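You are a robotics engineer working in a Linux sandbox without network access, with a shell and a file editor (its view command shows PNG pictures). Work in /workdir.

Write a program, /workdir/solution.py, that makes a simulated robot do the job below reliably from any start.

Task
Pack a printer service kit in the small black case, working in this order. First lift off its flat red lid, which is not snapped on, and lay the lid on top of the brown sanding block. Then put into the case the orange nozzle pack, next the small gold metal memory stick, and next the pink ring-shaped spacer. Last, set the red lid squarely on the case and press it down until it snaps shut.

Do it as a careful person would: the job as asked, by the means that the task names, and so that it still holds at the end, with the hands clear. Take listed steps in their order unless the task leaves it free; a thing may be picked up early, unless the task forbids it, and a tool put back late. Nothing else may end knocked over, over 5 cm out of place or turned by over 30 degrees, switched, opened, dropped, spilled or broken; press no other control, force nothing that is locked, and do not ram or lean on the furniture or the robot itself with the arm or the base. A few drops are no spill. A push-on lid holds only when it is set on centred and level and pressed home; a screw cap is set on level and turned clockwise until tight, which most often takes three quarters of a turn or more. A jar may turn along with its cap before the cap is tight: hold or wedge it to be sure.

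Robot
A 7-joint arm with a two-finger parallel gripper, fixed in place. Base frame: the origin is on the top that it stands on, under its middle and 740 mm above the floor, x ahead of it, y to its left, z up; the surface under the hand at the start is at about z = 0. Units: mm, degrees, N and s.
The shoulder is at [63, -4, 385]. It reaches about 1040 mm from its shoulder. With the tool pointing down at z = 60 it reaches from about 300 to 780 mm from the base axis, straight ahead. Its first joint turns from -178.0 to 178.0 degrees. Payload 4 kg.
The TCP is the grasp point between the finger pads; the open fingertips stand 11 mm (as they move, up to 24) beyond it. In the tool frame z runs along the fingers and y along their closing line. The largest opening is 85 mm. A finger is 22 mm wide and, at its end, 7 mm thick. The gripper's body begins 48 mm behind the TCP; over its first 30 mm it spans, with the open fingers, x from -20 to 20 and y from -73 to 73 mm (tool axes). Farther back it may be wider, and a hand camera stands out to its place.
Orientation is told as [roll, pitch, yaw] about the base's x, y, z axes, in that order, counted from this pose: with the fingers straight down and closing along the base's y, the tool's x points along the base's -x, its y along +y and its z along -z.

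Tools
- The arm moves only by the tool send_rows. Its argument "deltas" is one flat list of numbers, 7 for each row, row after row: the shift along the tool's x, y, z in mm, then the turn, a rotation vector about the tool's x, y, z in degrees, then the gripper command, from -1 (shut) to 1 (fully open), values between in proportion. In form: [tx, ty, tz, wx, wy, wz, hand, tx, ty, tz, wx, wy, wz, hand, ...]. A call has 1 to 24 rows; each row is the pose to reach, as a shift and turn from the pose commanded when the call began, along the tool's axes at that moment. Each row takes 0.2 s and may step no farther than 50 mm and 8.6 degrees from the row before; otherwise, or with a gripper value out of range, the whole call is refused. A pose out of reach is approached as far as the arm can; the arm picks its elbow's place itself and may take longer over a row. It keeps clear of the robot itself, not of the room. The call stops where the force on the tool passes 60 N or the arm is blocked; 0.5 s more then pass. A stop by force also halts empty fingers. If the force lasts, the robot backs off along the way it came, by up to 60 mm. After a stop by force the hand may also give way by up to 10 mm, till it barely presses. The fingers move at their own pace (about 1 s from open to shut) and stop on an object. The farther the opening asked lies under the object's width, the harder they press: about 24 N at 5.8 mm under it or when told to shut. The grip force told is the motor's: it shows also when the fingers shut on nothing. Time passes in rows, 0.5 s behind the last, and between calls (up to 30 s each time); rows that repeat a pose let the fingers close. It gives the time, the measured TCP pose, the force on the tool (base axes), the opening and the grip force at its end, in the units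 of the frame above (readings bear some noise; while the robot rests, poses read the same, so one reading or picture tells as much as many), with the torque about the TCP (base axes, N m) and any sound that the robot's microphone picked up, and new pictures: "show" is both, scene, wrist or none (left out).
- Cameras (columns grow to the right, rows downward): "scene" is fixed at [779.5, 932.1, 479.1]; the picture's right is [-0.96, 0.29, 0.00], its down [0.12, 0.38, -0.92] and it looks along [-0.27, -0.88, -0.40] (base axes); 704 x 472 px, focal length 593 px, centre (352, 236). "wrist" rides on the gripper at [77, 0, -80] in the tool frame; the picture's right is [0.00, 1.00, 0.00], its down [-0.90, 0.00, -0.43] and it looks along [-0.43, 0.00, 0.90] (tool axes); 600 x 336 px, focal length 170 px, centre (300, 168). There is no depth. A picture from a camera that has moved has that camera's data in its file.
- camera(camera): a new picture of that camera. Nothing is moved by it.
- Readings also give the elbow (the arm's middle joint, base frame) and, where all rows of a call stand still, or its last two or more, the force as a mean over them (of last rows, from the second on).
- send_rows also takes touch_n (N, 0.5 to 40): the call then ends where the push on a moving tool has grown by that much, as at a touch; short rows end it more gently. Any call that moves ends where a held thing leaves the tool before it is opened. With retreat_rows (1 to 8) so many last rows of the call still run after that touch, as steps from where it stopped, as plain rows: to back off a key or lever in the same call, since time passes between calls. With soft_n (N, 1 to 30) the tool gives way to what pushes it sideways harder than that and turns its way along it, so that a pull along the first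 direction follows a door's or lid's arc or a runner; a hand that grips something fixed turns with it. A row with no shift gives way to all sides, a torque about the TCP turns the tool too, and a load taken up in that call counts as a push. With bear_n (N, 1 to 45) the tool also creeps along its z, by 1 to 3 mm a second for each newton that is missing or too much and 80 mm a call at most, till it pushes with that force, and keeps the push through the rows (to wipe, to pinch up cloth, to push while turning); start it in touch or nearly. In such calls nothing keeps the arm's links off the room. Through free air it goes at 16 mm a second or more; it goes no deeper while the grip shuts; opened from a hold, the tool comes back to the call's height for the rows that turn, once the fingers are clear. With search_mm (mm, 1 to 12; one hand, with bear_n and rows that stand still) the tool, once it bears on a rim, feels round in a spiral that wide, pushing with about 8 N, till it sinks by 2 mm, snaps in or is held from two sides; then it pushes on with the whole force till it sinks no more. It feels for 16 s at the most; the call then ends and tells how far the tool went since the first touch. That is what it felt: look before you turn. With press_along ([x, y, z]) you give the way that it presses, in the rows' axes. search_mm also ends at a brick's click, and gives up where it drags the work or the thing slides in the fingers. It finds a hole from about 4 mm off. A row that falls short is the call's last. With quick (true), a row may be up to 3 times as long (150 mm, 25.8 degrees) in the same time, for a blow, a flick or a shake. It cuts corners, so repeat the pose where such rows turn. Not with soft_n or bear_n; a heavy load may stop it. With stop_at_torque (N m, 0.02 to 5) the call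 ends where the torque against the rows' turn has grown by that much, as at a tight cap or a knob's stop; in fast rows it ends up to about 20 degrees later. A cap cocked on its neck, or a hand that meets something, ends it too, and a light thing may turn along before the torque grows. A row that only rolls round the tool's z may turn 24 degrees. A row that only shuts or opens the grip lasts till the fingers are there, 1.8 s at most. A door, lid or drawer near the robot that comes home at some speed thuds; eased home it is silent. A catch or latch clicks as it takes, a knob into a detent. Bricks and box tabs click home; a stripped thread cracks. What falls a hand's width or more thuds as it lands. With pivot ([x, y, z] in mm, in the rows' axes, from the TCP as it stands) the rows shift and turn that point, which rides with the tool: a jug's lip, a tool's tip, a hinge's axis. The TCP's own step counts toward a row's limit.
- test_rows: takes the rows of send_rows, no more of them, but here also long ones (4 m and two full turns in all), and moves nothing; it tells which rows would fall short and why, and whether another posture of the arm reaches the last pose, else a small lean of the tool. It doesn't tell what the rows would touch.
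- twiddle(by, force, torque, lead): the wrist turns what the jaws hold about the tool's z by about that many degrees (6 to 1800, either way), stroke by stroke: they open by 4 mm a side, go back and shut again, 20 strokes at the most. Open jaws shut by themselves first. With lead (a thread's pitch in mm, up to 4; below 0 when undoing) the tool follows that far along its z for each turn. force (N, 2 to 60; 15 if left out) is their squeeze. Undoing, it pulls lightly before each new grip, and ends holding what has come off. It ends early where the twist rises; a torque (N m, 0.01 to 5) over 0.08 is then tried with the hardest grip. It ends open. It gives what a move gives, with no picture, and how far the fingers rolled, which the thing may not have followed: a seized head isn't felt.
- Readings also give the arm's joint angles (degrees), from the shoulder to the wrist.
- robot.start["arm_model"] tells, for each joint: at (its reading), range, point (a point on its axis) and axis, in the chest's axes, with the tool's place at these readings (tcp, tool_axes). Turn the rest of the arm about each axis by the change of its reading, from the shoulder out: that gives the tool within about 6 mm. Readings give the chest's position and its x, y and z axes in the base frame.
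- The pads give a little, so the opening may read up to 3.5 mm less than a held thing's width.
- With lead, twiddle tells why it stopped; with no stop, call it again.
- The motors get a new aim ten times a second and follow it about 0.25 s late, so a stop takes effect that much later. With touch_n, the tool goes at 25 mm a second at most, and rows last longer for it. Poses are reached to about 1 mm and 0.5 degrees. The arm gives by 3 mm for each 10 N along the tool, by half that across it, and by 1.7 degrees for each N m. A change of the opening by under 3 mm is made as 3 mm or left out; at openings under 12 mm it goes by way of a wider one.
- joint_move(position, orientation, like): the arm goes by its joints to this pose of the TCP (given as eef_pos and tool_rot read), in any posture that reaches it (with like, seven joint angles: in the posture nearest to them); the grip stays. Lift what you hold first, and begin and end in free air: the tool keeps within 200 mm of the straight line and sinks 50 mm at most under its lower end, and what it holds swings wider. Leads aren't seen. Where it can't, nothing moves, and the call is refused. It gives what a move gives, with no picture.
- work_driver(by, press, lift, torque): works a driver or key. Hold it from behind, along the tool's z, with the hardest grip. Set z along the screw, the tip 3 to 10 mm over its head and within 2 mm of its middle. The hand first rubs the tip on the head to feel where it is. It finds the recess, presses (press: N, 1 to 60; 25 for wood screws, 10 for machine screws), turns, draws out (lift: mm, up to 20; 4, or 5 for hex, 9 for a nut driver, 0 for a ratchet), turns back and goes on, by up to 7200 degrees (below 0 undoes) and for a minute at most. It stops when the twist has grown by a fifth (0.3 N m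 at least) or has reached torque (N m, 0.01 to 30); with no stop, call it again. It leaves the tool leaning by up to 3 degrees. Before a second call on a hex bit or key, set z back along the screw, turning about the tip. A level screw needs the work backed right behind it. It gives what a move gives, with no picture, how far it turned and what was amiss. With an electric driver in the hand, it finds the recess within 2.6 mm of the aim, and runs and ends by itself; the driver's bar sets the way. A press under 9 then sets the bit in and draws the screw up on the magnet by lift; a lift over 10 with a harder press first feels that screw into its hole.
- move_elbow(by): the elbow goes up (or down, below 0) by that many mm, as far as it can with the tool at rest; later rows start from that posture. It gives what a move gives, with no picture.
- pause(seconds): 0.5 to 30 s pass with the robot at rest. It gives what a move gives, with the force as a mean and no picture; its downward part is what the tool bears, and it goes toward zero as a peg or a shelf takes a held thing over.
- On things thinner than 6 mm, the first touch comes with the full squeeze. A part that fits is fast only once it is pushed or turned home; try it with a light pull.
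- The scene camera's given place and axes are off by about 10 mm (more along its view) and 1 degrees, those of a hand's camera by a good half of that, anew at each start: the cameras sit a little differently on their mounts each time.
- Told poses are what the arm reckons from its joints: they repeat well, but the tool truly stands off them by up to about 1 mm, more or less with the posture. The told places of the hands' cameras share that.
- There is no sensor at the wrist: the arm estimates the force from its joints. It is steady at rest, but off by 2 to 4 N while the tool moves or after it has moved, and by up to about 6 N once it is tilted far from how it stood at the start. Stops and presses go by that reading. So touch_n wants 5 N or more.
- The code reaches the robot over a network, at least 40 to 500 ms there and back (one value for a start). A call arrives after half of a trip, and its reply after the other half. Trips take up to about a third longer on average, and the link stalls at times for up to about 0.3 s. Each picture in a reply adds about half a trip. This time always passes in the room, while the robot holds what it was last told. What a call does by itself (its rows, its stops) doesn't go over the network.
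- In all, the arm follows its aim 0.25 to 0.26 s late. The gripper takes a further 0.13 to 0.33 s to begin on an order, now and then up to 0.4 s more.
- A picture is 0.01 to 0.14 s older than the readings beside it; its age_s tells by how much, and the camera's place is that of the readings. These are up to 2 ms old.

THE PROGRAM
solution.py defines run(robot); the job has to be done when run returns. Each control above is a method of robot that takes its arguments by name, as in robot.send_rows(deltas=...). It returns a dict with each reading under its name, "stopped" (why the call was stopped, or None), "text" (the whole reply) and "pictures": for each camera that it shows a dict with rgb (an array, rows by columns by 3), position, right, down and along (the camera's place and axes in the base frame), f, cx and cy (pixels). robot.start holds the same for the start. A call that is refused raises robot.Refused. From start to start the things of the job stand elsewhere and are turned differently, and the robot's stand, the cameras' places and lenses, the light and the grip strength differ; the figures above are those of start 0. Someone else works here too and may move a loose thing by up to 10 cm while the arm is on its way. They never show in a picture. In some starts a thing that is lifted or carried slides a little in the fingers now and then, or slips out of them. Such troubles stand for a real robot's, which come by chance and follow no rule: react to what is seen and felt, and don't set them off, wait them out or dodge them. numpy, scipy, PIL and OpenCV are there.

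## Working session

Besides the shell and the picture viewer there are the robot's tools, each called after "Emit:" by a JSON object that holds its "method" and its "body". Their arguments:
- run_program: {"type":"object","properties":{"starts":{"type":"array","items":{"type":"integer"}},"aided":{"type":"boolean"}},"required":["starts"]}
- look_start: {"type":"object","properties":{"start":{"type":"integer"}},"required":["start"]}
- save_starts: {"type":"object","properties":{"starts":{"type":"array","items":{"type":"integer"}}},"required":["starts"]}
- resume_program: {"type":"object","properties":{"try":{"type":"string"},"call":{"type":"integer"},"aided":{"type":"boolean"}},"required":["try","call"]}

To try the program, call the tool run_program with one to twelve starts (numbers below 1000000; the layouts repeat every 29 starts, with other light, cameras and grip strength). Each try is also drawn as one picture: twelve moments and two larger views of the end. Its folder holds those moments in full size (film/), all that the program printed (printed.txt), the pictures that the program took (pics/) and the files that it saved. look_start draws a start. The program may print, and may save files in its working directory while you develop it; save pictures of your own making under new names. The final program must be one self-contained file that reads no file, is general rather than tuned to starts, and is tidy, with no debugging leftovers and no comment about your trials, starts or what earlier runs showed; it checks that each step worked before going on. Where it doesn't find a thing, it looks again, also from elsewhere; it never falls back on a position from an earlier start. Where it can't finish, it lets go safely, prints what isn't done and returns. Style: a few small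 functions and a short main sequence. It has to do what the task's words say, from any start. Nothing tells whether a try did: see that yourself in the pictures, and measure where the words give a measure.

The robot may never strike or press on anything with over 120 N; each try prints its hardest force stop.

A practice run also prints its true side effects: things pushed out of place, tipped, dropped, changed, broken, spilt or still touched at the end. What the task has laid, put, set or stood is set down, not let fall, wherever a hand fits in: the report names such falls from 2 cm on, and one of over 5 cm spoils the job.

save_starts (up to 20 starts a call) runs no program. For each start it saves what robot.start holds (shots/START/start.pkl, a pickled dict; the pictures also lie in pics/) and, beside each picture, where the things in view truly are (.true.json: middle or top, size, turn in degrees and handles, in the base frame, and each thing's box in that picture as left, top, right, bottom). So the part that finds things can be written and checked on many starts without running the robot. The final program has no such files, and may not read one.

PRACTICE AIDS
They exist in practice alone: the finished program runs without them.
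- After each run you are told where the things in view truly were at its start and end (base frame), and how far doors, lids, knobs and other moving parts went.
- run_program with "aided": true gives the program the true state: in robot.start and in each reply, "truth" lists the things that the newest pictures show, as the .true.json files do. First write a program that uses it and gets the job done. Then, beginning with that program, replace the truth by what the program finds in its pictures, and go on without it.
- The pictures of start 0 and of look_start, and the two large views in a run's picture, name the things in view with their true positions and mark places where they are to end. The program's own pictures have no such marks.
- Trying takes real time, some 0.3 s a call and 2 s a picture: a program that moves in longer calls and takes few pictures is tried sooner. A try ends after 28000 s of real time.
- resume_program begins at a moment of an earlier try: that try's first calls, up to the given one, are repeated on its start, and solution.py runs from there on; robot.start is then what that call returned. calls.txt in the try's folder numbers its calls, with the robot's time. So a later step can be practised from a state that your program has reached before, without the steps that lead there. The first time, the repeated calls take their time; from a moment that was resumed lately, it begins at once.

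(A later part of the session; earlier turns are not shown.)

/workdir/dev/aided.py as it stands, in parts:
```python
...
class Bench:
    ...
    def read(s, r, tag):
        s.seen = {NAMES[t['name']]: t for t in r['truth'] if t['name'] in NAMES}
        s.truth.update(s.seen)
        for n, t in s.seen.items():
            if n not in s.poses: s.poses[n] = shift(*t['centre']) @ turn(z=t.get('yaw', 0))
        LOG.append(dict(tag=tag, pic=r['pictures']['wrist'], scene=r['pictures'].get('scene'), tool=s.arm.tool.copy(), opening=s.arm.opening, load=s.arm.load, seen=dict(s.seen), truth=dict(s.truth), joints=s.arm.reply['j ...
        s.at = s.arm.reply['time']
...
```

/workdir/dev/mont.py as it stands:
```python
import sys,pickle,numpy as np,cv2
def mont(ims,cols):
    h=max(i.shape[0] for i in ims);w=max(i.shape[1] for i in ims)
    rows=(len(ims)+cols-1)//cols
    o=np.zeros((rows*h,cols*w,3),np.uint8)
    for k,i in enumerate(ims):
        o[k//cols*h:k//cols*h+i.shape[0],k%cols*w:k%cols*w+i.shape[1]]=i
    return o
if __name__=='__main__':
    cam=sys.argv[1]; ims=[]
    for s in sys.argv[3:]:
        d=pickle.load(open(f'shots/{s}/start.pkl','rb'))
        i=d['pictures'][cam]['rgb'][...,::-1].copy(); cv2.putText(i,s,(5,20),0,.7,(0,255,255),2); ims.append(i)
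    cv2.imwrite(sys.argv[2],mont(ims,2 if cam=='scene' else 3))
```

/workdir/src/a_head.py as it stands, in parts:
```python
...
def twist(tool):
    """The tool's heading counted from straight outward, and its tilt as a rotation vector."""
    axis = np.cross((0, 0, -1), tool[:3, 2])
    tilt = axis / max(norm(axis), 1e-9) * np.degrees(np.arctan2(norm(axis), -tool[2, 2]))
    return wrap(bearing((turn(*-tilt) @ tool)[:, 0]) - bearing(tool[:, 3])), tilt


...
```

Emit:
{"method": "run_program", "body": {"starts": [1,2,3,4,5,8,9,12,17,19,22,24], "aided": true}}

```text
start 1: the program ran to its end; ended at 161 s after 98 calls; force stops 0; side effects: none; picture: runs/008_start1/film.png
truly, at the start (base frame, mm): fuse case lid middle [363.0, 228.0, 67.0], turned -57.0 degrees; sanding block middle [381.0, 68.0, 15.0], turned -62.0 degrees; nozzle pack middle [708.0, 428.0, 9.0], turned 170.0 degrees; fuse case middle [362.0, 228.0, 30.0], turned -57.0 degrees; metal memory stick middle [414.0, 406.0, 3.0], turned -171.0 degrees; pink printed spacer middle [470.0, 124.0, 10.0], turned 34.0 degrees; steel tweezers middle [434.0, -30.0, 4.0], turned 166.0 degrees; tweezer leaf middle [437.0, -36.0, 4.0], turned to -0.0 degrees (shut 0.0, open 4.0); pink printed cube middle [588.0, -38.0, 13.0], turned 116.0 degrees; grey printed bracket middle [490.0, -102.0, 18.0], turned -32.0 degrees; sponge middle [250.0, 150.0, 16.0]; blue printed gear middle [585.0, -100.0, 10.0], turned 79.0 degrees; cross screwdriver middle [480.0, -170.0, 15.0], turned -178.0 degrees; wire brush middle [300.0, -118.0, 20.0], turned -179.0 degrees; blue printed hook middle [651.0, -73.0, 8.0], turned -106.0 degrees; green printed cube middle [710.0, -15.0, 13.0], turned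 -143.0 degrees
truly, at the end (base frame, mm): fuse case lid middle [363.0, 228.0, 67.0], turned -57.0 degrees; sanding block middle [382.0, 68.0, 15.0], turned -62.0 degrees; fuse case middle [363.0, 228.0, 30.0], turned -57.0 degrees; sponge middle [250.0, 150.0, 16.0]; tweezer leaf middle [437.0, -36.0, 4.0], turned to -0.0 degrees (shut 0.0, open 4.0); steel tweezers middle [434.0, -30.0, 4.0], turned 166.0 degrees; grey printed bracket middle [490.0, -102.0, 18.0], turned -32.0 degrees; pink printed cube middle [588.0, -38.0, 13.0], turned 116.0 degrees; wire brush middle [300.0, -118.0, 20.0], turned -179.0 degrees; microfibre cloth middle [23.0, 55.0, 3.0], its own corners [[174.0, 222.0, 3.0], [-142.0, 205.0, 4.0], [-128.0, -111.0, 3.0], [190.0, -96.0, 5.0]], 100% lying open; blue printed gear middle [585.0, -100.0, 10.0], turned 79.0 degrees; stuck first layer middle [750.0, 140.0, 9.0], turned 180.0 degrees; spare build plate middle [750.0, 140.0, 3.0], turned 180.0 degrees
truly, parts that move: tweezer leaf turns from 0 (shut) to 4 (open) degrees: -0 at the start, -0 to -0 on the way, -0 at the end
  down lid [-0.3  0.   5.2] True
  moved lid [381.  68.  41.] {'name': 'fuse case lid', 'centre': [381.0, 68.0, 36.0], 'size': [112.0, 62.0, 12.0], 'yaw': -62.0, 'tilt': 0, 'foot_top_z': [30.0, 42.0]} 48.2
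  slid pack [0.6 0.9 1.1] 52 67.0
  down pack [-0.8 -0.1 -0.5] True
  down stick [ 0.6  0.2 -0.3] True
  down spacer [-0.1  0.  -0. ] True
  down lid [0.5 0.5 0.5] True
  heard snap 157.2
  press 15 [-1.3, -0.9, 15.0] [363.5, 228.3, 97.4] 0.0 None None

start 2: the program ran to its end; ended at 233 s after 120 calls; force stops 0; side effects: fuse case was pushed out of place; fuse case is still touched; picture: runs/008_start2/film.png
truly, at the start (base frame, mm): fuse case lid middle [388.0, 207.0, 67.0], turned 180.0 degrees; sanding block middle [526.0, 74.0, 15.0], turned 29.0 degrees; nozzle pack middle [394.0, 310.0, 9.0], turned 177.0 degrees; fuse case middle [388.0, 207.0, 30.0], turned 180.0 degrees; metal memory stick middle [240.0, 448.0, 3.0], turned -161.0 degrees; pink printed spacer middle [561.0, 393.0, 10.0], turned 130.0 degrees; sponge middle [250.0, 150.0, 16.0]; steel tweezers middle [434.0, -30.0, 4.0], turned 166.0 degrees; tweezer leaf middle [437.0, -36.0, 4.0], turned to -0.0 degrees (shut 0.0, open 4.0); pink printed cube middle [588.0, -38.0, 13.0], turned 116.0 degrees; stuck first layer middle [750.0, 140.0, 9.0], turned 180.0 degrees; spare build plate middle [750.0, 140.0, 3.0], turned 180.0 degrees; grey printed bracket middle [490.0, -102.0, 18.0], turned -32.0 degrees
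truly, at the end (base frame, mm): fuse case lid middle [527.0, 74.0, 36.0], turned -151.0 degrees; sanding block middle [527.0, 74.0, 15.0], turned 29.0 degrees; nozzle pack middle [545.0, 84.0, 134.0], turned -152.0 degrees; fuse case middle [542.0, 82.0, 151.0], turned -151.0 degrees; metal memory stick middle [561.0, 93.0, 145.0], turned -151.0 degrees; pink printed spacer middle [527.0, 73.0, 153.0], turned 136.0 degrees; pink printed cube middle [588.0, -38.0, 13.0], turned 116.0 degrees; steel tweezers middle [434.0, -30.0, 4.0], turned 166.0 degrees; tweezer leaf middle [437.0, -36.0, 4.0], turned to -0.0 degrees (shut 0.0, open 4.0); grey printed bracket middle [490.0, -102.0, 18.0], turned -32.0 degrees; blue printed gear middle [585.0, -100.0, 10.0], turned 79.0 degrees; blue printed hook middle [651.0, -73.0, 8.0], turned -106.0 degrees; green printed cube middle [710.0, -15.0, 13.0], turned -143.0 degrees; ruler middle [750.0, 35.0, 2.0], turned 180.0 degrees; stuck first layer middle [750.0, 140.0, 9.0], turned 180.0 degrees; spare build plate middle [750.0, 140.0, 3.0], turned 180.0 degrees
truly, parts that move: tweezer leaf turns from 0 (shut) to 4 (open) degrees: -0 at the start, -0 to -0 on the way, -0 at the end
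  down lid [0.2 0.2 4.6] True
  down pack [-0.6 -0.4  0.1] True
  down stick [ 0.8 -0.  -0.4] True
  down spacer [-0.4 -0.2  0.1] True
  moved spacer [371. 207.  32.] {'name': 'pink printed spacer', 'centre': [371.0, 206.0, 81.0], 'size': [22.0, 22.0, 20.0], 'yaw': 108.0, 'tilt': 0, 'foot_top_z': [71.0, 91.0]} 137.3
RETRY the fingers met something over the lid stopped in row 5: the force on the tool changed by as much as was asked; the commanded pose now lies on the row's line, as far along as the tool got 145.7 None 26.7
  now {'name': 'fuse case lid', 'centre': [526.0, 74.0, 36.0], 'size': [112.0, 62.0, 12.0], 'yaw': -151.0, 'tilt': 0, 'foot_top_z': [30.0, 42.0]}
RETRY the fingers met something over the lid stopped in row 5: the force on the tool changed by as much as was asked; the commanded pose now lies on the row's line, as far along as the tool got 162.6 None 26.7
  now {'name': 'fuse case lid', 'centre': [526.0, 74.0, 36.0], 'size': [112.0, 62.0, 12.0], 'yaw': -151.0, 'tilt': 0, 'foot_top_z': [30.0, 42.0]}
RETRY the fingers met something over the lid stopped in row 5: the force on the tool changed by as much as was asked; the commanded pose now lies on the row's line, as far along as the tool got 179.7 None 26.7
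  now {'name': 'fuse case lid', 'centre': [526.0, 74.0, 36.0], 'size': [112.0, 62.0, 12.0], 'yaw': -151.0, 'tilt': 0, 'foot_top_z': [30.0, 42.0]}
RETRY the fingers met something over the lid stopped in row 4: the force on the tool changed by as much as was asked; the commanded pose now lies on the row's line, as far along as the tool got 196.0 None 26.7
  now {'name': 'fuse case lid', 'centre': [527.0, 74.0, 36.0], 'size': [112.0, 62.0, 12.0], 'yaw': -151.0, 'tilt': 0, 'foot_top_z': [30.0, 42.0]}
RETRY the fingers met something over the lid stopped in row 5: the force on the tool changed by as much as was asked; the commanded pose now lies on the row's line, as far along as the tool got 219.4 None 26.7
  now {'name': 'fuse case lid', 'centre': [527.0, 74.0, 36.0], 'size': [112.0, 62.0, 12.0], 'yaw': -151.0, 'tilt': 0, 'foot_top_z': [30.0, 42.0]}
Traceback (most recent call last):
  File "solution.py", line 562, in run
    try: _run(Guard(robot, 260))
         ~~~~^^^^^^^^^^^^^^^^^^^
  File "solution.py", line 505, in run
    carry(arm, bench, "lid", lid_grips, "case", on_case)
    ~~~~~^^^^^^^^^^^^^^^^^^^^^^^^^^^^^^^^^^^^^^^^^^^^^^^
  File "solution.py", line 479, in carry
    raise GiveUp(name)
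<run_path>.GiveUp: lid

start 3: the program ran to its end; ended at 182 s after 105 calls; force stops 0; side effects: cartridge spare tipped; cartridge spare was pushed out of place; picture: runs/008_start3/film.png
truly, at the start (base frame, mm): fuse case lid middle [443.0, -104.0, 67.0], turned 98.0 degrees; sanding block middle [203.0, -221.0, 15.0], turned -116.0 degrees; nozzle pack middle [442.0, -274.0, 9.0], turned -173.0 degrees; fuse case middle [443.0, -105.0, 30.0], turned 98.0 degrees; metal memory stick middle [598.0, 2.0, 3.0], turned -44.0 degrees; pink printed spacer middle [433.0, 71.0, 10.0], turned -111.0 degrees; sponge middle [283.0, -71.0, 16.0]
truly, at the end (base frame, mm): fuse case lid middle [444.0, -104.0, 67.0], turned 98.0 degrees; sanding block middle [203.0, -221.0, 15.0], turned -115.0 degrees; fuse case middle [444.0, -105.0, 30.0], turned 98.0 degrees; sponge middle [283.0, -71.0, 16.0]; tweezer leaf middle [284.0, -334.0, 4.0], turned to -0.0 degrees (shut 0.0, open 4.0); steel tweezers middle [285.0, -328.0, 4.0], turned 121.0 degrees; pink printed cube middle [389.0, -443.0, 13.0], turned 71.0 degrees; grey printed bracket middle [274.0, -419.0, 18.0], turned -77.0 degrees; wire brush middle [129.0, -296.0, 20.0], turned 136.0 degrees; microfibre cloth middle [55.0, 22.0, 3.0], its own corners [[280.0, 35.0, 3.0], [45.0, 245.0, 4.0], [-169.0, 12.0, 3.0], [66.0, -203.0, 5.0]], 100% lying open
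truly, parts that move: tweezer leaf turns from 0 (shut) to 4 (open) degrees: -0 at the start, -0 to -0 on the way, -0 at the end; sliding caliper jaw slides from 0 (shut) to 150 (open) mm: 21 at the start, 19 to 21 on the way, 19 at the end
  down lid [ 0.5 -0.6  3.5] True
RETRY stopped on the way stopped in row 17: the arm was blocked (upper arm on something outside); the commanded pose is now the measured one 56.3 None 59.9
  heard thud, thud 57.8
  now {'name': 'nozzle pack', 'centre': [442.0, -274.0, 9.0], 'size': [80.0, 40.0, 18.0], 'yaw': -173.0, 'tilt': 0, 'foot_top_z': [0.0, 18.0]}
  down pack [ 0.  -0.2 -0.8] True
  down stick [ 0.6  0.2 -0.3] True
  down spacer [-0.2 -0.   0.5] True
  down lid [ 0.2 -0.   0.6] True
  heard snap 177.8
  press 15 [-4.2, 0.4, 14.3] [443.5, -105.4, 97.0] 0.0 None None

start 4: the program ran to its end; ended at 178 s after 102 calls; force stops 0; side effects: none; picture: runs/008_start4/film.png
truly, at the start (base frame, mm): fuse case lid middle [417.0, -105.0, 67.0], turned -132.0 degrees; sanding block middle [503.0, -193.0, 15.0], turned 156.0 degrees; nozzle pack middle [721.0, -103.0, 9.0], turned 86.0 degrees; fuse case middle [417.0, -104.0, 30.0], turned -132.0 degrees; metal memory stick middle [275.0, 95.0, 3.0], turned 110.0 degrees; pink printed spacer middle [595.0, -50.0, 10.0], turned 112.0 degrees; sponge middle [283.0, -71.0, 16.0]
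truly, at the end (base frame, mm): fuse case lid middle [418.0, -101.0, 66.0], turned -134.0 degrees; sanding block middle [504.0, -193.0, 15.0], turned 156.0 degrees; fuse case middle [418.0, -101.0, 30.0], turned -134.0 degrees; sponge middle [283.0, -71.0, 16.0]; tweezer leaf middle [284.0, -334.0, 4.0], turned to -0.0 degrees (shut 0.0, open 4.0); steel tweezers middle [285.0, -328.0, 4.0], turned 121.0 degrees; pink printed cube middle [389.0, -443.0, 13.0], turned 71.0 degrees; grey printed bracket middle [274.0, -419.0, 18.0], turned -77.0 degrees; wire brush middle [129.0, -296.0, 20.0], turned 136.0 degrees; microfibre cloth middle [55.0, 22.0, 3.0], its own corners [[280.0, 35.0, 3.0], [45.0, 245.0, 4.0], [-169.0, 12.0, 3.0], [66.0, -203.0, 5.0]], 100% lying open; blue printed gear middle [343.0, -484.0, 10.0], turned 34.0 degrees; stuck first layer middle [629.0, -431.0, 9.0], turned 135.0 degrees; spare build plate middle [629.0, -431.0, 3.0], turned 135.0 degrees; cross screwdriver middle [219.0, -460.0, 15.0], turned 137.0 degrees
truly, parts that move: tweezer leaf turns from 0 (shut) to 4 (open) degrees: -0 at the start, -0 to -0 on the way, -0 at the end
  down lid [-0.5 -1.   3.4] True
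  slid pack [ 0.7 -1.4  0.6] 52 75.3
  down pack [ 1.2 -0.1  0.4] True
  down stick [ 1.  -1.6  1.8] True
  moved stick [ 412. -113.   29.] {'name': 'metal memory stick', 'centre': [428.0, -93.0, 25.0], 'size': [50.0, 16.0, 6.0], 'yaw': 51.0, 'tilt': 0, 'foot_top_z': [22.0, 28.0]} 114.9
  moved case [ 417. -104.   30.] {'name': 'fuse case', 'centre': [423.0, -97.0, 30.0], 'size': [110.0, 60.0, 60.0], 'yaw': -132.0, 'tilt': 0, 'foot_top_z': [0.0, 60.0]} 134.7
  down spacer [-0.8  0.1 -1.4] True
  moved spacer [ 404. -117.   34.] {'name': 'pink printed spacer', 'centre': [392.0, -129.0, 15.0], 'size': [22.0, 22.0, 20.0], 'yaw': -44.0, 'tilt': 90, 'foot_top_z': [-1.0, 30.0]} 145.2
  moved case [423. -97.  30.] {'name': 'fuse case', 'centre': [418.0, -101.0, 30.0], 'size': [110.0, 60.0, 60.0], 'yaw': -134.0, 'tilt': 0, 'foot_top_z': [0.0, 60.0]} 161.7
  down lid [-0.1  0.9  0.8] True
  heard snap 176.0
  press 15 [-1.1, 0.0, 13.3] [418.4, -101.4, 95.8] 0.0 snap None

start 5: the program ran to its end; ended at 199 s after 125 calls; force stops 0; side effects: fuse case was pushed out of place; sanding block was pushed out of place; picture: runs/008_start5/film.png
truly, at the start (base frame, mm): fuse case lid middle [381.0, 246.0, 67.0], turned 0.0 degrees; sanding block middle [458.0, 137.0, 15.0], turned 79.0 degrees; nozzle pack middle [810.0, 345.0, 9.0], turned 21.0 degrees; fuse case middle [381.0, 246.0, 30.0], turned 0.0 degrees; metal memory stick middle [420.0, 307.0, 3.0], turned -21.0 degrees; pink printed spacer middle [480.0, 518.0, 10.0], turned -161.0 degrees; steel tweezers middle [434.0, 20.0, 4.0], turned 166.0 degrees; tweezer leaf middle [437.0, 14.0, 4.0], turned to -0.0 degrees (shut 0.0, open 4.0); grey printed bracket middle [490.0, -52.0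, 18.0], turned -32.0 degrees; pink printed cube middle [588.0, 12.0, 13.0], turned 116.0 degrees; blue printed gear middle [585.0, -50.0, 10.0], turned 79.0 degrees; cross screwdriver middle [480.0, -120.0, 15.0], turned -178.0 degrees; blue printed hook middle [651.0, -23.0, 8.0], turned -106.0 degrees; green printed cube middle [710.0, 35.0, 13.0], turned -143.0 degrees; wire brush middle [300.0, -68.0, 20.0], turned -179.0 degrees; hex key middle [670.0, -115.0, 3.0], turned -175.0 degrees
truly, at the end (base frame, mm): fuse case lid middle [653.0, 140.0, 12.0], turned 134.0 degrees; sanding block middle [577.0, 114.0, 15.0], turned 136.0 degrees; nozzle pack middle [579.0, 78.0, 43.0], turned 44.0 degrees; fuse case middle [592.0, 82.0, 60.0], turned 45.0 degrees; metal memory stick middle [559.0, 76.0, 55.0], turned 45.0 degrees; pink printed spacer middle [585.0, 76.0, 63.0], turned -160.0 degrees; green printed cube middle [710.0, 35.0, 13.0], turned -143.0 degrees; stuck first layer middle [757.0, 195.0, 9.0], turned 179.0 degrees; spare build plate middle [757.0, 195.0, 3.0], turned 179.0 degrees; pink printed cube middle [587.0, 0.0, 13.0], turned 113.0 degrees; ruler middle [794.0, 92.0, 2.0], turned 178.0 degrees; blue printed hook middle [651.0, -23.0, 8.0], turned -106.0 degrees; orange printed gear middle [765.0, 0.0, 10.0], turned 180.0 degrees; orange printed star middle [818.0, 31.0, 6.0], turned 153.0 degrees; blue printed gear middle [585.0, -50.0, 10.0], turned 79.0 degrees; glue stick middle [850.0, -30.0, 49.0], turned -180.0 degrees
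truly, parts that move: tweezer leaf turns from 0 (shut) to 4 (open) degrees: -0 at the start, -0 to -0 on the way, -0 at the end
lid [457. 136.  36.] {'name': 'fuse case lid', 'centre': [537.0, 98.0, 36.0], 'size': [112.0, 62.0, 12.0], 'yaw': 98.0, 'tilt': 0, 'foot_top_z': [30.0, 42.0]} 139.6
  moved lid [537.  98.  36.] {'name': 'fuse case lid', 'centre': [653.0, 140.0, 12.0], 'size': [112.0, 62.0, 12.0], 'yaw': 134.0, 'tilt': 1, 'foot_top_z': [5.0, 19.0]} 141.8
RETRY the fingers met something over the lid stopped in row 14: the force on the tool changed by as much as was asked; the commanded pose now lies on the row's line, as far along as the tool got 151.9 None 82.9
  now {'name': 'fuse case lid', 'centre': [653.0, 140.0, 12.0], 'size': [112.0, 62.0, 12.0], 'yaw': 134.0, 'tilt': 0, 'foot_top_z': [6.0, 18.0]}
RETRY the fingers met something over the lid stopped in row 13: the force on the tool changed by as much as was asked; the commanded pose now lies on the row's line, as far along as the tool got 162.6 None 82.5
  now {'name': 'fuse case lid', 'centre': [653.0, 140.0, 12.0], 'size': [112.0, 62.0, 12.0], 'yaw': 134.0, 'tilt': 0, 'foot_top_z': [6.0, 18.0]}
RETRY the fingers met something over the lid stopped in row 13: the force on the tool changed by as much as was asked; the commanded pose now lies on the row's line, as far along as the tool got 173.8 None 82.5
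  now {'name': 'fuse case lid', 'centre': [653.0, 140.0, 12.0], 'size': [112.0, 62.0, 12.0], 'yaw': 134.0, 'tilt': 0, 'foot_top_z': [6.0, 18.0]}
RETRY the fingers met something over the lid stopped in row 13: the force on the tool changed by as much as was asked; the commanded pose now lies on the row's line, as far along as the tool got 184.5 None 82.5
  now {'name': 'fuse case lid', 'centre': [653.0, 140.0, 12.0], 'size': [112.0, 62.0, 12.0], 'yaw': 134.0, 'tilt': 0, 'foot_top_z': [6.0, 18.0]}
RETRY the fingers met something over the lid stopped in row 13: the force on the tool changed by as much as was asked; the commanded pose now lies on the row's line, as far along as the tool got 194.6 None 82.5
  now {'name': 'fuse case lid', 'centre': [653.0, 140.0, 12.0], 'size': [112.0, 62.0, 12.0], 'yaw': 134.0, 'tilt': 0, 'foot_top_z': [6.0, 18.0]}
Traceback (most recent call last):
  File "solution.py", line 562, in run
    try: _run(Guard(robot, 260))
         ~~~~^^^^^^^^^^^^^^^^^^^
  File "solution.py", line 505, in run
    carry(arm, bench, "lid", lid_grips, "case", on_case)
    ~~~~~^^^^^^^^^^^^^^^^^^^^^^^^^^^^^^^^^^^^^^^^^^^^^^^
  File "solution.py", line 479, in carry
    raise GiveUp(name)
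<run_path>.GiveUp: lid

start 8: the program ran to its end; ended at 169 s after 100 calls; force stops 0; side effects: none; picture: runs/008_start8/film.png
truly, at the start (base frame, mm): fuse case lid middle [247.0, -525.0, 67.0], turned -171.0 degrees; sanding block middle [65.0, -272.0, 15.0], turned -63.0 degrees; nozzle pack middle [391.0, -628.0, 9.0], turned -49.0 degrees; fuse case middle [248.0, -525.0, 30.0], turned -171.0 degrees; metal memory stick middle [504.0, -494.0, 3.0], turned -143.0 degrees; pink printed spacer middle [348.0, -307.0, 10.0], turned 31.0 degrees; steel tweezers middle [20.0, -434.0, 4.0], turned 76.0 degrees; tweezer leaf middle [14.0, -437.0, 4.0], turned to -0.0 degrees (shut 0.0, open 4.0); grey printed bracket middle [-52.0, -490.0, 18.0], turned -122.0 degrees; pink printed cube middle [12.0, -588.0, 13.0], turned 26.0 degrees; blue printed gear middle [-50.0, -585.0, 10.0], turned -11.0 degrees; cross screwdriver middle [-120.0, -480.0, 15.0], turned 92.0 degrees; wire brush middle [-68.0, -300.0, 20.0], turned 91.0 degrees; blue printed hook middle [-23.0, -651.0, 8.0], turned 164.0 degrees; sponge middle [200.0, -250.0, 16.0]; green printed cube middle [35.0, -710.0, 13.0], turned 127.0 degrees
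truly, at the end (base frame, mm): fuse case lid middle [249.0, -526.0, 67.0], turned -171.0 degrees; sanding block middle [65.0, -272.0, 15.0], turned -64.0 degrees; fuse case middle [250.0, -526.0, 30.0], turned -171.0 degrees; stuck first layer middle [190.0, -750.0, 9.0], turned 90.0 degrees; spare build plate middle [190.0, -750.0, 3.0], turned 90.0 degrees; pink printed cube middle [12.0, -588.0, 13.0], turned 26.0 degrees; steel tweezers middle [20.0, -434.0, 4.0], turned 76.0 degrees; tweezer leaf middle [14.0, -437.0, 4.0], turned to -0.0 degrees (shut 0.0, open 4.0); sponge middle [200.0, -250.0, 16.0]; green printed cube middle [35.0, -710.0, 13.0], turned 127.0 degrees; ruler middle [85.0, -750.0, 2.0], turned 90.0 degrees; grey printed bracket middle [-52.0, -490.0, 18.0], turned -122.0 degrees; blue printed hook middle [-23.0, -651.0, 8.0], turned 164.0 degrees; blue printed gear middle [-50.0, -585.0, 10.0], turned -11.0 degrees; orange printed gear middle [0.0, -765.0, 10.0], turned 90.0 degrees; white printed spacer middle [-66.0, -698.0, 10.0], turned -48.0 degrees
truly, parts that move: tweezer leaf turns from 0 (shut) to 4 (open) degrees: -0 at the start, -0 to -0 on the way, -0 at the end; sliding caliper jaw slides from 0 (shut) to 150 (open) mm: 21 at the start, 21 to 21 on the way, 21 at the end
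  down lid [ 0.2 -0.   4.3] True
  down pack [ 0.3 -1.4 -0.1] True
  down stick [ 0.6 -0.   0.4] True
  down spacer [-0.  -0.5 -0.1] True
  down lid [ 1.2 -0.3  0.3] True
  heard snap 157.9
  press 15 [-1.5, 2.3, 13.0] [248.9, -527.2, 96.8] 0.0 None None

start 9: the program ran to its end; ended at 213 s after 106 calls; force stops 0; side effects: none; picture: runs/008_start9/film.png
truly, at the start (base frame, mm): fuse case lid middle [575.0, 199.0, 67.0], turned 90.0 degrees; sanding block middle [424.0, 96.0, 15.0], turned 44.0 degrees; nozzle pack middle [721.0, 356.0, 9.0], turned 139.0 degrees; fuse case middle [575.0, 198.0, 30.0], turned 90.0 degrees; metal memory stick middle [368.0, 260.0, 3.0], turned -103.0 degrees; pink printed spacer middle [569.0, 284.0, 10.0], turned 169.0 degrees; masking tape middle [390.0, -380.0, 433.0], turned 180.0 degrees; cross screwdriver middle [480.0, -170.0, 15.0], turned -178.0 degrees; grey printed bracket middle [490.0, -102.0, 18.0], turned -32.0 degrees; steel tweezers middle [434.0, -30.0, 4.0], turned 166.0 degrees; tweezer leaf middle [437.0, -36.0, 4.0], turned to -0.0 degrees (shut 0.0, open 4.0); blue printed gear middle [585.0, -100.0, 10.0], turned 79.0 degrees; pink printed cube middle [588.0, -38.0, 13.0], turned 116.0 degrees; parts bin middle [465.0, -335.0, 63.0], turned 180.0 degrees; wire brush middle [300.0, -118.0, 20.0], turned -179.0 degrees; blue printed hook middle [651.0, -73.0, 8.0], turned -106.0 degrees
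truly, at the end (base frame, mm): fuse case lid middle [576.0, 200.0, 67.0], turned 90.0 degrees; sanding block middle [424.0, 96.0, 15.0], turned 44.0 degrees; fuse case middle [577.0, 200.0, 30.0], turned 90.0 degrees; stuck first layer middle [750.0, 140.0, 9.0], turned 180.0 degrees; spare build plate middle [750.0, 140.0, 3.0], turned 180.0 degrees; pink printed cube middle [588.0, -38.0, 13.0], turned 116.0 degrees; ruler middle [750.0, 35.0, 2.0], turned 180.0 degrees; green printed cube middle [710.0, -15.0, 13.0], turned -143.0 degrees; steel tweezers middle [434.0, -30.0, 4.0], turned 166.0 degrees; tweezer leaf middle [437.0, -36.0, 4.0], turned to -0.0 degrees (shut 0.0, open 4.0); blue printed hook middle [651.0, -73.0, 8.0], turned -106.0 degrees; blue printed gear middle [585.0, -100.0, 10.0], turned 79.0 degrees; grey printed bracket middle [490.0, -102.0, 18.0], turned -32.0 degrees; orange printed gear middle [765.0, -50.0, 10.0], turned 180.0 degrees; sponge middle [250.0, 150.0, 16.0]; orange printed star middle [818.0, -19.0, 6.0], turned 153.0 degrees
truly, parts that move: tweezer leaf turns from 0 (shut) to 4 (open) degrees: -0 at the start, -0 to -0 on the way, -0 at the end
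  down lid [-0.3 -0.3  4.7] True
  slid pack [-1.8  0.2  0.5] 53 82.8
  down pack [-0.3  0.3  0.1] True
  down stick [0.8 0.2 0.5] True
  down spacer [ 0.6 -0.4 -0.3] True
  down lid [-0.7  0.1  0.3] True
  heard snap 208.2
  press 15 [-1.8, -2.5, 13.8] [577.5, 199.4, 97.0] 0.0 None None

start 12: the program ran to its end; ended at 135 s after 79 calls; force stops 0; side effects: none; picture: runs/008_start12/film.png
truly, at the start (base frame, mm): fuse case lid middle [449.0, 253.0, 67.0], turned 180.0 degrees; sanding block middle [295.0, -31.0, 15.0], turned -91.0 degrees; nozzle pack middle [749.0, 399.0, 9.0], turned -2.0 degrees; fuse case middle [449.0, 253.0, 30.0], turned -180.0 degrees; metal memory stick middle [145.0, 336.0, 3.0], turned -83.0 degrees; pink printed spacer middle [347.0, 300.0, 10.0], turned 32.0 degrees; pink printed cube middle [588.0, -88.0, 13.0], turned 116.0 degrees; grey printed bracket middle [490.0, -152.0, 18.0], turned -32.0 degrees; blue printed gear middle [585.0, -150.0, 10.0], turned 79.0 degrees; steel tweezers middle [434.0, -80.0, 4.0], turned 166.0 degrees; tweezer leaf middle [437.0, -86.0, 4.0], turned to -0.0 degrees (shut 0.0, open 4.0); cross screwdriver middle [480.0, -220.0, 15.0], turned -178.0 degrees; blue printed hook middle [651.0, -123.0, 8.0], turned -106.0 degrees; green printed cube middle [710.0, -65.0, 13.0], turned -143.0 degrees; white printed spacer middle [698.0, -166.0, 10.0], turned 42.0 degrees; hex key middle [670.0, -215.0, 3.0], turned -175.0 degrees
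truly, at the end (base frame, mm): fuse case lid middle [295.0, -31.0, 36.0], turned 179.0 degrees; sanding block middle [295.0, -31.0, 15.0], turned -91.0 degrees; nozzle pack middle [450.0, 253.0, 13.0], turned 0.0 degrees; fuse case middle [449.0, 253.0, 30.0], turned 180.0 degrees; metal memory stick middle [97.0, 403.0, 3.0], turned -97.0 degrees; pink printed spacer middle [347.0, 300.0, 10.0], turned 32.0 degrees; sponge middle [250.0, 100.0, 16.0]; microfibre cloth middle [23.0, 5.0, 3.0], its own corners [[173.0, 172.0, 3.0], [-142.0, 155.0, 4.0], [-128.0, -161.0, 3.0], [190.0, -146.0, 5.0]], 100% lying open
truly, parts that move: tweezer leaf turns from 0 (shut) to 4 (open) degrees: -0 at the start, -0 to -0 on the way, -0 at the end
  down lid [0.7 0.1 4.8] True
  down pack [-0.3 -0.3  0.3] True
RETRY the fingers missed the stick None 100.1 None 0.0
  moved stick [145. 336.   3.] {'name': 'metal memory stick', 'centre': [97.0, 403.0, 3.0], 'size': [50.0, 16.0, 6.0], 'yaw': -97.0, 'tilt': 0, 'foot_top_z': [0.0, 6.0]} 106.0
  now {'name': 'metal memory stick', 'centre': [97.0, 403.0, 3.0], 'size': [50.0, 16.0, 6.0], 'yaw': -97.0, 'tilt': 0, 'foot_top_z': [0.0, 6.0]}
RETRY a pose was out of reach None 108.6 None 36.3
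  now {'name': 'metal memory stick', 'centre': [97.0, 403.0, 3.0], 'size': [50.0, 16.0, 6.0], 'yaw': -97.0, 'tilt': 0, 'foot_top_z': [0.0, 6.0]}
RETRY a pose was out of reach None 115.8 None 36.1
  now {'name': 'metal memory stick', 'centre': [97.0, 403.0, 3.0], 'size': [50.0, 16.0, 6.0], 'yaw': -97.0, 'tilt': 0, 'foot_top_z': [0.0, 6.0]}
RETRY a pose was out of reach None 123.0 None 36.1
  now {'name': 'metal memory stick', 'centre': [97.0, 403.0, 3.0], 'size': [50.0, 16.0, 6.0], 'yaw': -97.0, 'tilt': 0, 'foot_top_z': [0.0, 6.0]}
RETRY a pose was out of reach None 129.7 None 36.3
  now {'name': 'metal memory stick', 'centre': [97.0, 403.0, 3.0], 'size': [50.0, 16.0, 6.0], 'yaw': -97.0, 'tilt': 0, 'foot_top_z': [0.0, 6.0]}
Traceback (most recent call last):
  File "solution.py", line 562, in run
    try: _run(Guard(robot, 260))
         ~~~~^^^^^^^^^^^^^^^^^^^
  File "solution.py", line 503, in run
    carry(arm, bench, "stick", stick_grips, "case", lambda bench: on_pack(bench, "stick"))
    ~~~~~^^^^^^^^^^^^^^^^^^^^^^^^^^^^^^^^^^^^^^^^^^^^^^^^^^^^^^^^^^^^^^^^^^^^^^^^^^^^^^^^^
  File "solution.py", line 479, in carry
    raise GiveUp(name)
<run_path>.GiveUp: stick

start 17: the program ran to its end; ended at 186 s after 94 calls; force stops 0; side effects: none; picture: runs/008_start17/film.png
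truly, at the start (base frame, mm): fuse case lid middle [378.0, 235.0, 67.0], turned 43.0 degrees; sanding block middle [415.0, 87.0, 15.0], turned 95.0 degrees; nozzle pack middle [517.0, 104.0, 9.0], turned -169.0 degrees; fuse case middle [378.0, 235.0, 30.0], turned 43.0 degrees; metal memory stick middle [140.0, 326.0, 3.0], turned -94.0 degrees; pink printed spacer middle [152.0, 425.0, 10.0], turned 105.0 degrees; sponge middle [250.0, 150.0, 16.0]
truly, at the end (base frame, mm): fuse case lid middle [415.0, 87.0, 36.0], turned 96.0 degrees; sanding block middle [415.0, 87.0, 15.0], turned 95.0 degrees; nozzle pack middle [386.0, 243.0, 13.0], turned -138.0 degrees; fuse case middle [378.0, 236.0, 30.0], turned 43.0 degrees; pink printed spacer middle [94.0, 439.0, 10.0], turned 103.0 degrees; sponge middle [250.0, 150.0, 16.0]; microfibre cloth middle [23.0, 55.0, 3.0], its own corners [[174.0, 222.0, 3.0], [-142.0, 205.0, 4.0], [-128.0, -111.0, 3.0], [190.0, -96.0, 5.0]], 100% lying open
truly, parts that move: tweezer leaf turns from 0 (shut) to 4 (open) degrees: -0 at the start, -0 to -0 on the way, -0 at the end
  down lid [0.1 0.1 3.6] True
  slid pack [ 1.2 -0.6  3. ] 55 78.1
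  down pack [-0.4  0.3  3.5] True
  down stick [-0.  -1.1 -0.5] True
RETRY the fingers missed the spacer None 139.2 None 0.0
  moved spacer [152. 425.  10.] {'name': 'pink printed spacer', 'centre': [94.0, 439.0, 10.0], 'size': [22.0, 22.0, 20.0], 'yaw': 103.0, 'tilt': 0, 'foot_top_z': [0.0, 20.0]} 145.8
  now {'name': 'pink printed spacer', 'centre': [94.0, 439.0, 10.0], 'size': [22.0, 22.0, 20.0], 'yaw': 103.0, 'tilt': 0, 'foot_top_z': [0.0, 20.0]}
RETRY a pose was out of reach None 150.0 None 42.9
  now {'name': 'pink printed spacer', 'centre': [94.0, 439.0, 10.0], 'size': [22.0, 22.0, 20.0], 'yaw': 103.0, 'tilt': 0, 'foot_top_z': [0.0, 20.0]}
RETRY a pose was out of reach None 159.7 None 42.5
  now {'name': 'pink printed spacer', 'centre': [94.0, 439.0, 10.0], 'size': [22.0, 22.0, 20.0], 'yaw': 103.0, 'tilt': 0, 'foot_top_z': [0.0, 20.0]}
RETRY a pose was out of reach None 169.7 None 41.7
  now {'name': 'pink printed spacer', 'centre': [94.0, 439.0, 10.0], 'size': [22.0, 22.0, 20.0], 'yaw': 103.0, 'tilt': 0, 'foot_top_z': [0.0, 20.0]}
RETRY a pose was out of reach None 179.2 None 41.7
  now {'name': 'pink printed spacer', 'centre': [94.0, 439.0, 10.0], 'size': [22.0, 22.0, 20.0], 'yaw': 103.0, 'tilt': 0, 'foot_top_z': [0.0, 20.0]}
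Traceback (most recent call last):
  File "solution.py", line 562, in run
    try: _run(Guard(robot, 260))
         ~~~~^^^^^^^^^^^^^^^^^^^
  File "solution.py", line 504, in run
    carry(arm, bench, "spacer", spacer_grips, "case", lambda bench: on_pack(bench, "spacer"))
    ~~~~~^^^^^^^^^^^^^^^^^^^^^^^^^^^^^^^^^^^^^^^^^^^^^^^^^^^^^^^^^^^^^^^^^^^^^^^^^^^^^^^^^^^^
  File "solution.py", line 479, in carry
    raise GiveUp(name)
<run_path>.GiveUp: spacer

start 19: the program ran to its end; ended at 201 s after 100 calls; force stops 0; side effects: none; picture: runs/008_start19/film.png
truly, at the start (base frame, mm): fuse case lid middle [376.0, 202.0, 67.0], turned 90.0 degrees; sanding block middle [516.0, 289.0, 15.0], turned -50.0 degrees; nozzle pack middle [875.0, 335.0, 9.0], turned -173.0 degrees; fuse case middle [376.0, 202.0, 30.0], turned 90.0 degrees; metal memory stick middle [378.0, 454.0, 3.0], turned 28.0 degrees; pink printed spacer middle [437.0, 389.0, 10.0], turned -158.0 degrees; sponge middle [250.0, 200.0, 16.0]; tweezer leaf middle [437.0, 14.0, 4.0], turned to -0.0 degrees (shut 0.0, open 4.0); steel tweezers middle [434.0, 20.0, 4.0], turned 166.0 degrees; wire brush middle [300.0, -68.0, 20.0], turned -179.0 degrees; grey printed bracket middle [490.0, -52.0, 18.0], turned -32.0 degrees; pink printed cube middle [588.0, 12.0, 13.0], turned 116.0 degrees
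truly, at the end (base frame, mm): fuse case lid middle [376.0, 203.0, 67.0], turned 90.0 degrees; sanding block middle [516.0, 289.0, 15.0], turned -50.0 degrees; fuse case middle [376.0, 202.0, 30.0], turned 90.0 degrees; sponge middle [250.0, 200.0, 16.0]; tweezer leaf middle [437.0, 14.0, 4.0], turned to -0.0 degrees (shut 0.0, open 4.0); steel tweezers middle [434.0, 20.0, 4.0], turned 166.0 degrees; grey printed bracket middle [490.0, -52.0, 18.0], turned -32.0 degrees; wire brush middle [300.0, -68.0, 20.0], turned -179.0 degrees; pink printed cube middle [588.0, 12.0, 13.0], turned 116.0 degrees; blue printed gear middle [585.0, -50.0, 10.0], turned 79.0 degrees; cross screwdriver middle [480.0, -120.0, 15.0], turned -178.0 degrees; blue printed hook middle [651.0, -23.0, 8.0], turned -106.0 degrees; microfibre cloth middle [23.0, 105.0, 3.0], its own corners [[173.0, 272.0, 3.0], [-142.0, 255.0, 4.0], [-128.0, -61.0, 3.0], [190.0, -46.0, 5.0]], 100% lying open; green printed cube middle [710.0, 35.0, 13.0], turned -143.0 degrees; pliers middle [259.0, -162.0, 8.0], turned 180.0 degrees; stuck first layer middle [750.0, 190.0, 9.0], turned 180.0 degrees
truly, parts that move: tweezer leaf turns from 0 (shut) to 4 (open) degrees: -0 at the start, -0 to -0 on the way, -0 at the end
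  slid lid [-1.6 -0.3  0.2] 0 51.3
  down lid [-0.7 -0.4  5.1] True
  moved lid [515. 289.  41.] {'name': 'fuse case lid', 'centre': [516.0, 288.0, 36.0], 'size': [112.0, 62.0, 12.0], 'yaw': -50.0, 'tilt': 0, 'foot_top_z': [30.0, 42.0]} 63.4
  slid pack [ 1.9 -0.3  0.7] 52 84.2
  down pack [-0.4 -0.1 -0.2] True
  down stick [ 0.5  0.8 -0.1] True
  down spacer [ 0.2  0.1 -0. ] True
  slid lid [ 1.8 -0.5  0.3] 0 180.6
  down lid [ 0.2  0.  -0.3] True
  heard snap 196.3
  press 15 [0.4, -1.9, 13.9] [376.3, 201.9, 96.8] 0.0 None None

start 22: the program ran to its end; ended at 133 s after 82 calls; force stops 0; side effects: none; picture: runs/008_start22/film.png
truly, at the start (base frame, mm): fuse case lid middle [430.0, -313.0, 67.0], turned 155.0 degrees; sanding block middle [166.0, -221.0, 15.0], turned 116.0 degrees; nozzle pack middle [654.0, -118.0, 9.0], turned 50.0 degrees; fuse case middle [430.0, -313.0, 30.0], turned 155.0 degrees; metal memory stick middle [226.0, 208.0, 3.0], turned -7.0 degrees; pink printed spacer middle [514.0, -265.0, 10.0], turned -5.0 degrees; sponge middle [247.0, -106.0, 16.0]
truly, at the end (base frame, mm): fuse case lid middle [166.0, -221.0, 36.0], turned 116.0 degrees; sanding block middle [166.0, -221.0, 15.0], turned 116.0 degrees; fuse case middle [430.0, -313.0, 30.0], turned 155.0 degrees; metal memory stick middle [297.0, 179.0, 3.0], turned -10.0 degrees; pink printed spacer middle [514.0, -265.0, 10.0], turned -5.0 degrees; sponge middle [247.0, -106.0, 16.0]; microfibre cloth middle [20.0, -13.0, 3.0], its own corners [[245.0, -1.0, 3.0], [10.0, 210.0, 4.0], [-204.0, -23.0, 3.0], [31.0, -238.0, 5.0]], 100% lying open
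truly, parts that move: tweezer leaf turns from 0 (shut) to 4 (open) degrees: -0 at the start, -0 to -0 on the way, -0 at the end; sliding caliper jaw slides from 0 (shut) to 150 (open) mm: 21 at the start, 21 to 21 on the way, 21 at the end
  slid lid [ 1.2 -0.2  1.8] 0 42.1
  down lid [-0.2  0.2  1.6] True
  down pack [-0.2  0.2 -0.3] True
RETRY stopped on the way stopped in row 6: the held thing left the tool; the commanded pose is now the measured one 101.2 None 0.0
  moved stick [226. 208.   3.] {'name': 'metal memory stick', 'centre': [297.0, 179.0, 3.0], 'size': [50.0, 16.0, 6.0], 'yaw': -10.0, 'tilt': 0, 'foot_top_z': [0.0, 6.0]} 106.0
  now {'name': 'metal memory stick', 'centre': [297.0, 179.0, 3.0], 'size': [50.0, 16.0, 6.0], 'yaw': -10.0, 'tilt': 0, 'foot_top_z': [0.0, 6.0]}
RETRY a pose was out of reach None 108.3 None 35.9
  now {'name': 'metal memory stick', 'centre': [297.0, 179.0, 3.0], 'size': [50.0, 16.0, 6.0], 'yaw': -10.0, 'tilt': 0, 'foot_top_z': [0.0, 6.0]}
RETRY a pose was out of reach None 115.1 None 35.9
  now {'name': 'metal memory stick', 'centre': [297.0, 179.0, 3.0], 'size': [50.0, 16.0, 6.0], 'yaw': -10.0, 'tilt': 0, 'foot_top_z': [0.0, 6.0]}
RETRY a pose was out of reach None 121.8 None 35.9
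  now {'name': 'metal memory stick', 'centre': [297.0, 179.0, 3.0], 'size': [50.0, 16.0, 6.0], 'yaw': -10.0, 'tilt': 0, 'foot_top_z': [0.0, 6.0]}
RETRY a pose was out of reach None 128.5 None 35.9
  now {'name': 'metal memory stick', 'centre': [297.0, 179.0, 3.0], 'size': [50.0, 16.0, 6.0], 'yaw': -10.0, 'tilt': 0, 'foot_top_z': [0.0, 6.0]}
Traceback (most recent call last):
  File "solution.py", line 562, in run
    try: _run(Guard(robot, 260))
         ~~~~^^^^^^^^^^^^^^^^^^^
  File "solution.py", line 503, in run
    carry(arm, bench, "stick", stick_grips, "case", lambda bench: on_pack(bench, "stick"))
    ~~~~~^^^^^^^^^^^^^^^^^^^^^^^^^^^^^^^^^^^^^^^^^^^^^^^^^^^^^^^^^^^^^^^^^^^^^^^^^^^^^^^^^
  File "solution.py", line 479, in carry
    raise GiveUp(name)
<run_path>.GiveUp: stick

start 24: the program ran to its end; ended at 119 s after 68 calls; force stops 0; side effects: none; picture: runs/008_start24/film.png
truly, at the start (base frame, mm): fuse case lid middle [399.0, 344.0, 67.0], turned 180.0 degrees; sanding block middle [385.0, 268.0, 15.0], turned -2.0 degrees; nozzle pack middle [562.0, 307.0, 9.0], turned 155.0 degrees; fuse case middle [400.0, 344.0, 30.0], turned 180.0 degrees; metal memory stick middle [148.0, 347.0, 3.0], turned -62.0 degrees; pink printed spacer middle [598.0, 466.0, 10.0], turned -146.0 degrees; sponge middle [200.0, 200.0, 16.0]
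truly, at the end (base frame, mm): fuse case lid middle [385.0, 260.0, 36.0], turned 178.0 degrees; sanding block middle [385.0, 268.0, 15.0], turned -2.0 degrees; nozzle pack middle [642.0, 367.0, 9.0], turned 154.0 degrees; fuse case middle [400.0, 345.0, 30.0], turned -180.0 degrees; metal memory stick middle [148.0, 347.0, 3.0], turned -62.0 degrees; pink printed spacer middle [598.0, 466.0, 10.0], turned -146.0 degrees; sponge middle [200.0, 200.0, 16.0]
truly, parts that move: tweezer leaf turns from 0 (shut) to 4 (open) degrees: -0 at the start, -0 to -0 on the way, -0 at the end
  down lid [0.1 0.4 5.1] True
  moved lid [385. 261.  41.] {'name': 'fuse case lid', 'centre': [385.0, 260.0, 36.0], 'size': [112.0, 62.0, 12.0], 'yaw': 178.0, 'tilt': 0, 'foot_top_z': [30.0, 42.0]} 52.2
RETRY the fingers missed the pack None 64.1 None 0.0
  now {'name': 'nozzle pack', 'centre': [643.0, 365.0, 9.0], 'size': [80.0, 40.0, 18.0], 'yaw': 154.0, 'tilt': 0, 'foot_top_z': [0.0, 18.0]}
RETRY the pack didn't come up stopped in row 4: the held thing left the tool; the commanded pose is now the measured one 83.4 None 27.2
RETRY lost None 88.6 None 0.0
  now {'name': 'nozzle pack', 'centre': [643.0, 366.0, 9.0], 'size': [80.0, 40.0, 18.0], 'yaw': 154.0, 'tilt': 0, 'foot_top_z': [0.0, 18.0]}
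RETRY the pack didn't come up stopped in row 4: the held thing left the tool; the commanded pose is now the measured one 108.3 None 26.5
RETRY lost None 113.7 None 0.0
  now {'name': 'nozzle pack', 'centre': [642.0, 367.0, 9.0], 'size': [80.0, 40.0, 18.0], 'yaw': 154.0, 'tilt': 0, 'foot_top_z': [0.0, 18.0]}
Traceback (most recent call last):
  File "solution.py", line 562, in run
    try: _run(Guard(robot, 260))
         ~~~~^^^^^^^^^^^^^^^^^^^
  File "solution.py", line 502, in run
    carry(arm, bench, "pack", pack_grips, "case", on_case_floor)
    ~~~~~^^^^^^^^^^^^^^^^^^^^^^^^^^^^^^^^^^^^^^^^^^^^^^^^^^^^^^^
  File "solution.py", line 479, in carry
    raise GiveUp(name)
<run_path>.GiveUp: pack
```

```bash
cd /workdir; du -sh runs; df -h . | tail -1
```

```text
421M	runs
/dev/vda        252G  1.9G   80G   3% /
```

```bash
cd /workdir && cat > dev/logs.py <<'E'
import pickle,sys,cv2,numpy as np
sys.path.insert(0,'/workdir/dev')
from mont import mont
exec(open('/workdir/src/a_head.py').read())
def load(r): return pickle.load(open(f'/workdir/runs/{r}/log.pkl','rb'))
def lst(r,a=0,b=99):
    for i,e in list(enumerate(load(r)))[a:b]:
        roll,tilt=twist(e['tool']); print(i,e['tag'],e['tool'][:3,3].round(),'roll',round(roll),'tilt',round(norm(tilt)),'w',e['opening'],[round(j) for j in e['joints']])
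E
python3 - <<'E'
exec(open('dev/logs.py').read())
lst('008_start3',1,13); print(); lst('008_start24',8); print(); lst('008_start4',12)
L=load('008_start24'); L4=load('008_start4'); L5=load('008_start5')
f=sorted(__import__('glob').glob('runs/008_start3/film/*')); print(f[3:5])
cv2.imwrite('dev/m1.png',mont([L[i]['pic']['rgb'][...,::-1] for i in (11,12)]+[cv2.resize(cv2.imread(f[4]),(600,336))],3))
E
```

```text
1 survey [438.  88. 260.] roll 0 tilt 0 w 85.3 [-2, 23, -19, 110, 10, 49, -11]
2 survey [ 425. -100.  251.] roll 0 tilt 25 w 85.3 [-27, 12, -12, 136, 9, 8, -5]
3 survey [ 443. -104.  180.] roll 100 tilt 0 w 85.3 [-42, 38, -39, 113, 35, 42, 68]
4 survey [ 442. -104.  180.] roll -100 tilt 0 w 85.3 [-3, 31, 17, 114, -15, 36, -83]
5 lid [ 444. -107.  127.] roll -68 tilt 16 w 82.4 [-28, 42, -3, 108, -17, 40, -42]
6 held lid [ 291. -266.   99.] roll -73 tilt 16 w 62.1 [-61, 43, 0, 117, -26, 32, -32]
7 held lid [ 203. -222.   99.] roll -69 tilt 16 w 62.1 [-73, 40, -3, 132, -27, 21, -19]
8 lid [ 202. -223.  100.] roll -68 tilt 16 w 68.0 [-73, 40, -3, 132, -27, 22, -19]
9 pack [ 334. -272.  197.] roll 8 tilt 31 w 85.3 [-104, 41, -49, 126, -2, 18, 35]
10 pack [ 400. -280.   93.] roll 42 tilt 42 w 59.9 [-97, 65, -42, 126, 24, -10, 60]
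11 held pack [ 344. -123.  160.] roll -62 tilt 10 w 39.2 [-27, 30, 6, 126, -19, 32, -33]
12 held pack [ 443. -109.  161.] roll -68 tilt 10 w 39.2 [-18, 36, 7, 110, -20, 41, -43]

8 lid [384. 261.  98.] roll -36 tilt 0 w 68.8 [43, 43, 6, 113, -10, 25, -32]
9 pack [523. 326.  98.] roll -56 tilt 26 w 60.8 [70, 58, 36, 94, -11, 27, -66]
10 pack [522. 325. 165.] roll -57 tilt 26 w 85.1 [72, 51, 40, 94, -9, 34, -65]
11 pack [604. 384.  94.] roll -59 tilt 42 w 60.5 [76, 74, 49, 73, -8, 37, -80]
12 held pack [404. 444. 160.] roll -48 tilt 10 w 0.0 [54, 53, 13, 72, -20, 65, -36]
13 pack [404. 444. 240.] roll -48 tilt 10 w 85.1 [54, 47, 13, 67, -18, 74, -39]
14 pack [605. 385.  95.] roll -58 tilt 42 w 60.5 [75, 74, 47, 73, -5, 36, -81]
15 held pack [404. 444. 161.] roll -48 tilt 10 w 0.0 [54, 52, 11, 72, -18, 64, -37]
16 pack [404. 443. 240.] roll -48 tilt 10 w 85.1 [54, 47, 12, 68, -16, 74, -40]

12 pack [ 422. -101.  137.] roll 61 tilt 18 w 45.6 [-9, 41, -7, 110, 26, 44, 30]
13 stick [278.  95. 100.] roll 1 tilt 15 w 70.5 [18, 40, -6, 131, 8, 24, -11]
14 held stick [484. -43. 102.] roll -37 tilt 15 w 49.7 [-10, 49, 2, 97, -12, 48, -21]
15 held stick [ 409. -109.  106.] roll -27 tilt 0 w 49.7 [-14, 39, 5, 122, -10, 20, -15]
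16 stick [ 410. -110.   98.] roll -27 tilt 0 w 38.9 [-14, 40, 5, 122, -10, 18, -15]
17 spacer [589. -47. 104.] roll -16 tilt 24 w 42.1 [8, 46, 12, 114, -6, -2, -15]
18 held spacer [ 476. -187.  116.] roll -110 tilt 0 w 21.6 [-3, 47, 32, 106, -38, 39, -73]
19 held spacer [ 404. -120.  117.] roll -115 tilt 0 w 21.6 [2, 40, 30, 123, -42, 28, -72]
20 spacer [ 404. -119.  109.] roll -116 tilt 0 w 27.3 [0, 40, 28, 124, -44, 26, -70]
21 lid [ 502. -193.  102.] roll -3 tilt 0 w 82.1 [-21, 47, 4, 99, -5, 34, 4]
22 held lid [ 497. -164.   98.] roll 66 tilt 0 w 62.1 [-30, 47, -14, 102, 19, 32, 52]
23 held lid [ 418. -102.   98.] roll 60 tilt 0 w 62.1 [-23, 41, -10, 121, 20, 20, 43]
24 lid [ 418. -101.  131.] roll 59 tilt 0 w 68.0 [-25, 36, -13, 120, 18, 25, 44]
25 lid [ 418. -101.  190.] roll 59 tilt 0 w 0.0 [-28, 29, -17, 118, 14, 35, 47]
['runs/008_start3/film/03_48s.png', 'runs/008_start3/film/04_63s.png']
```

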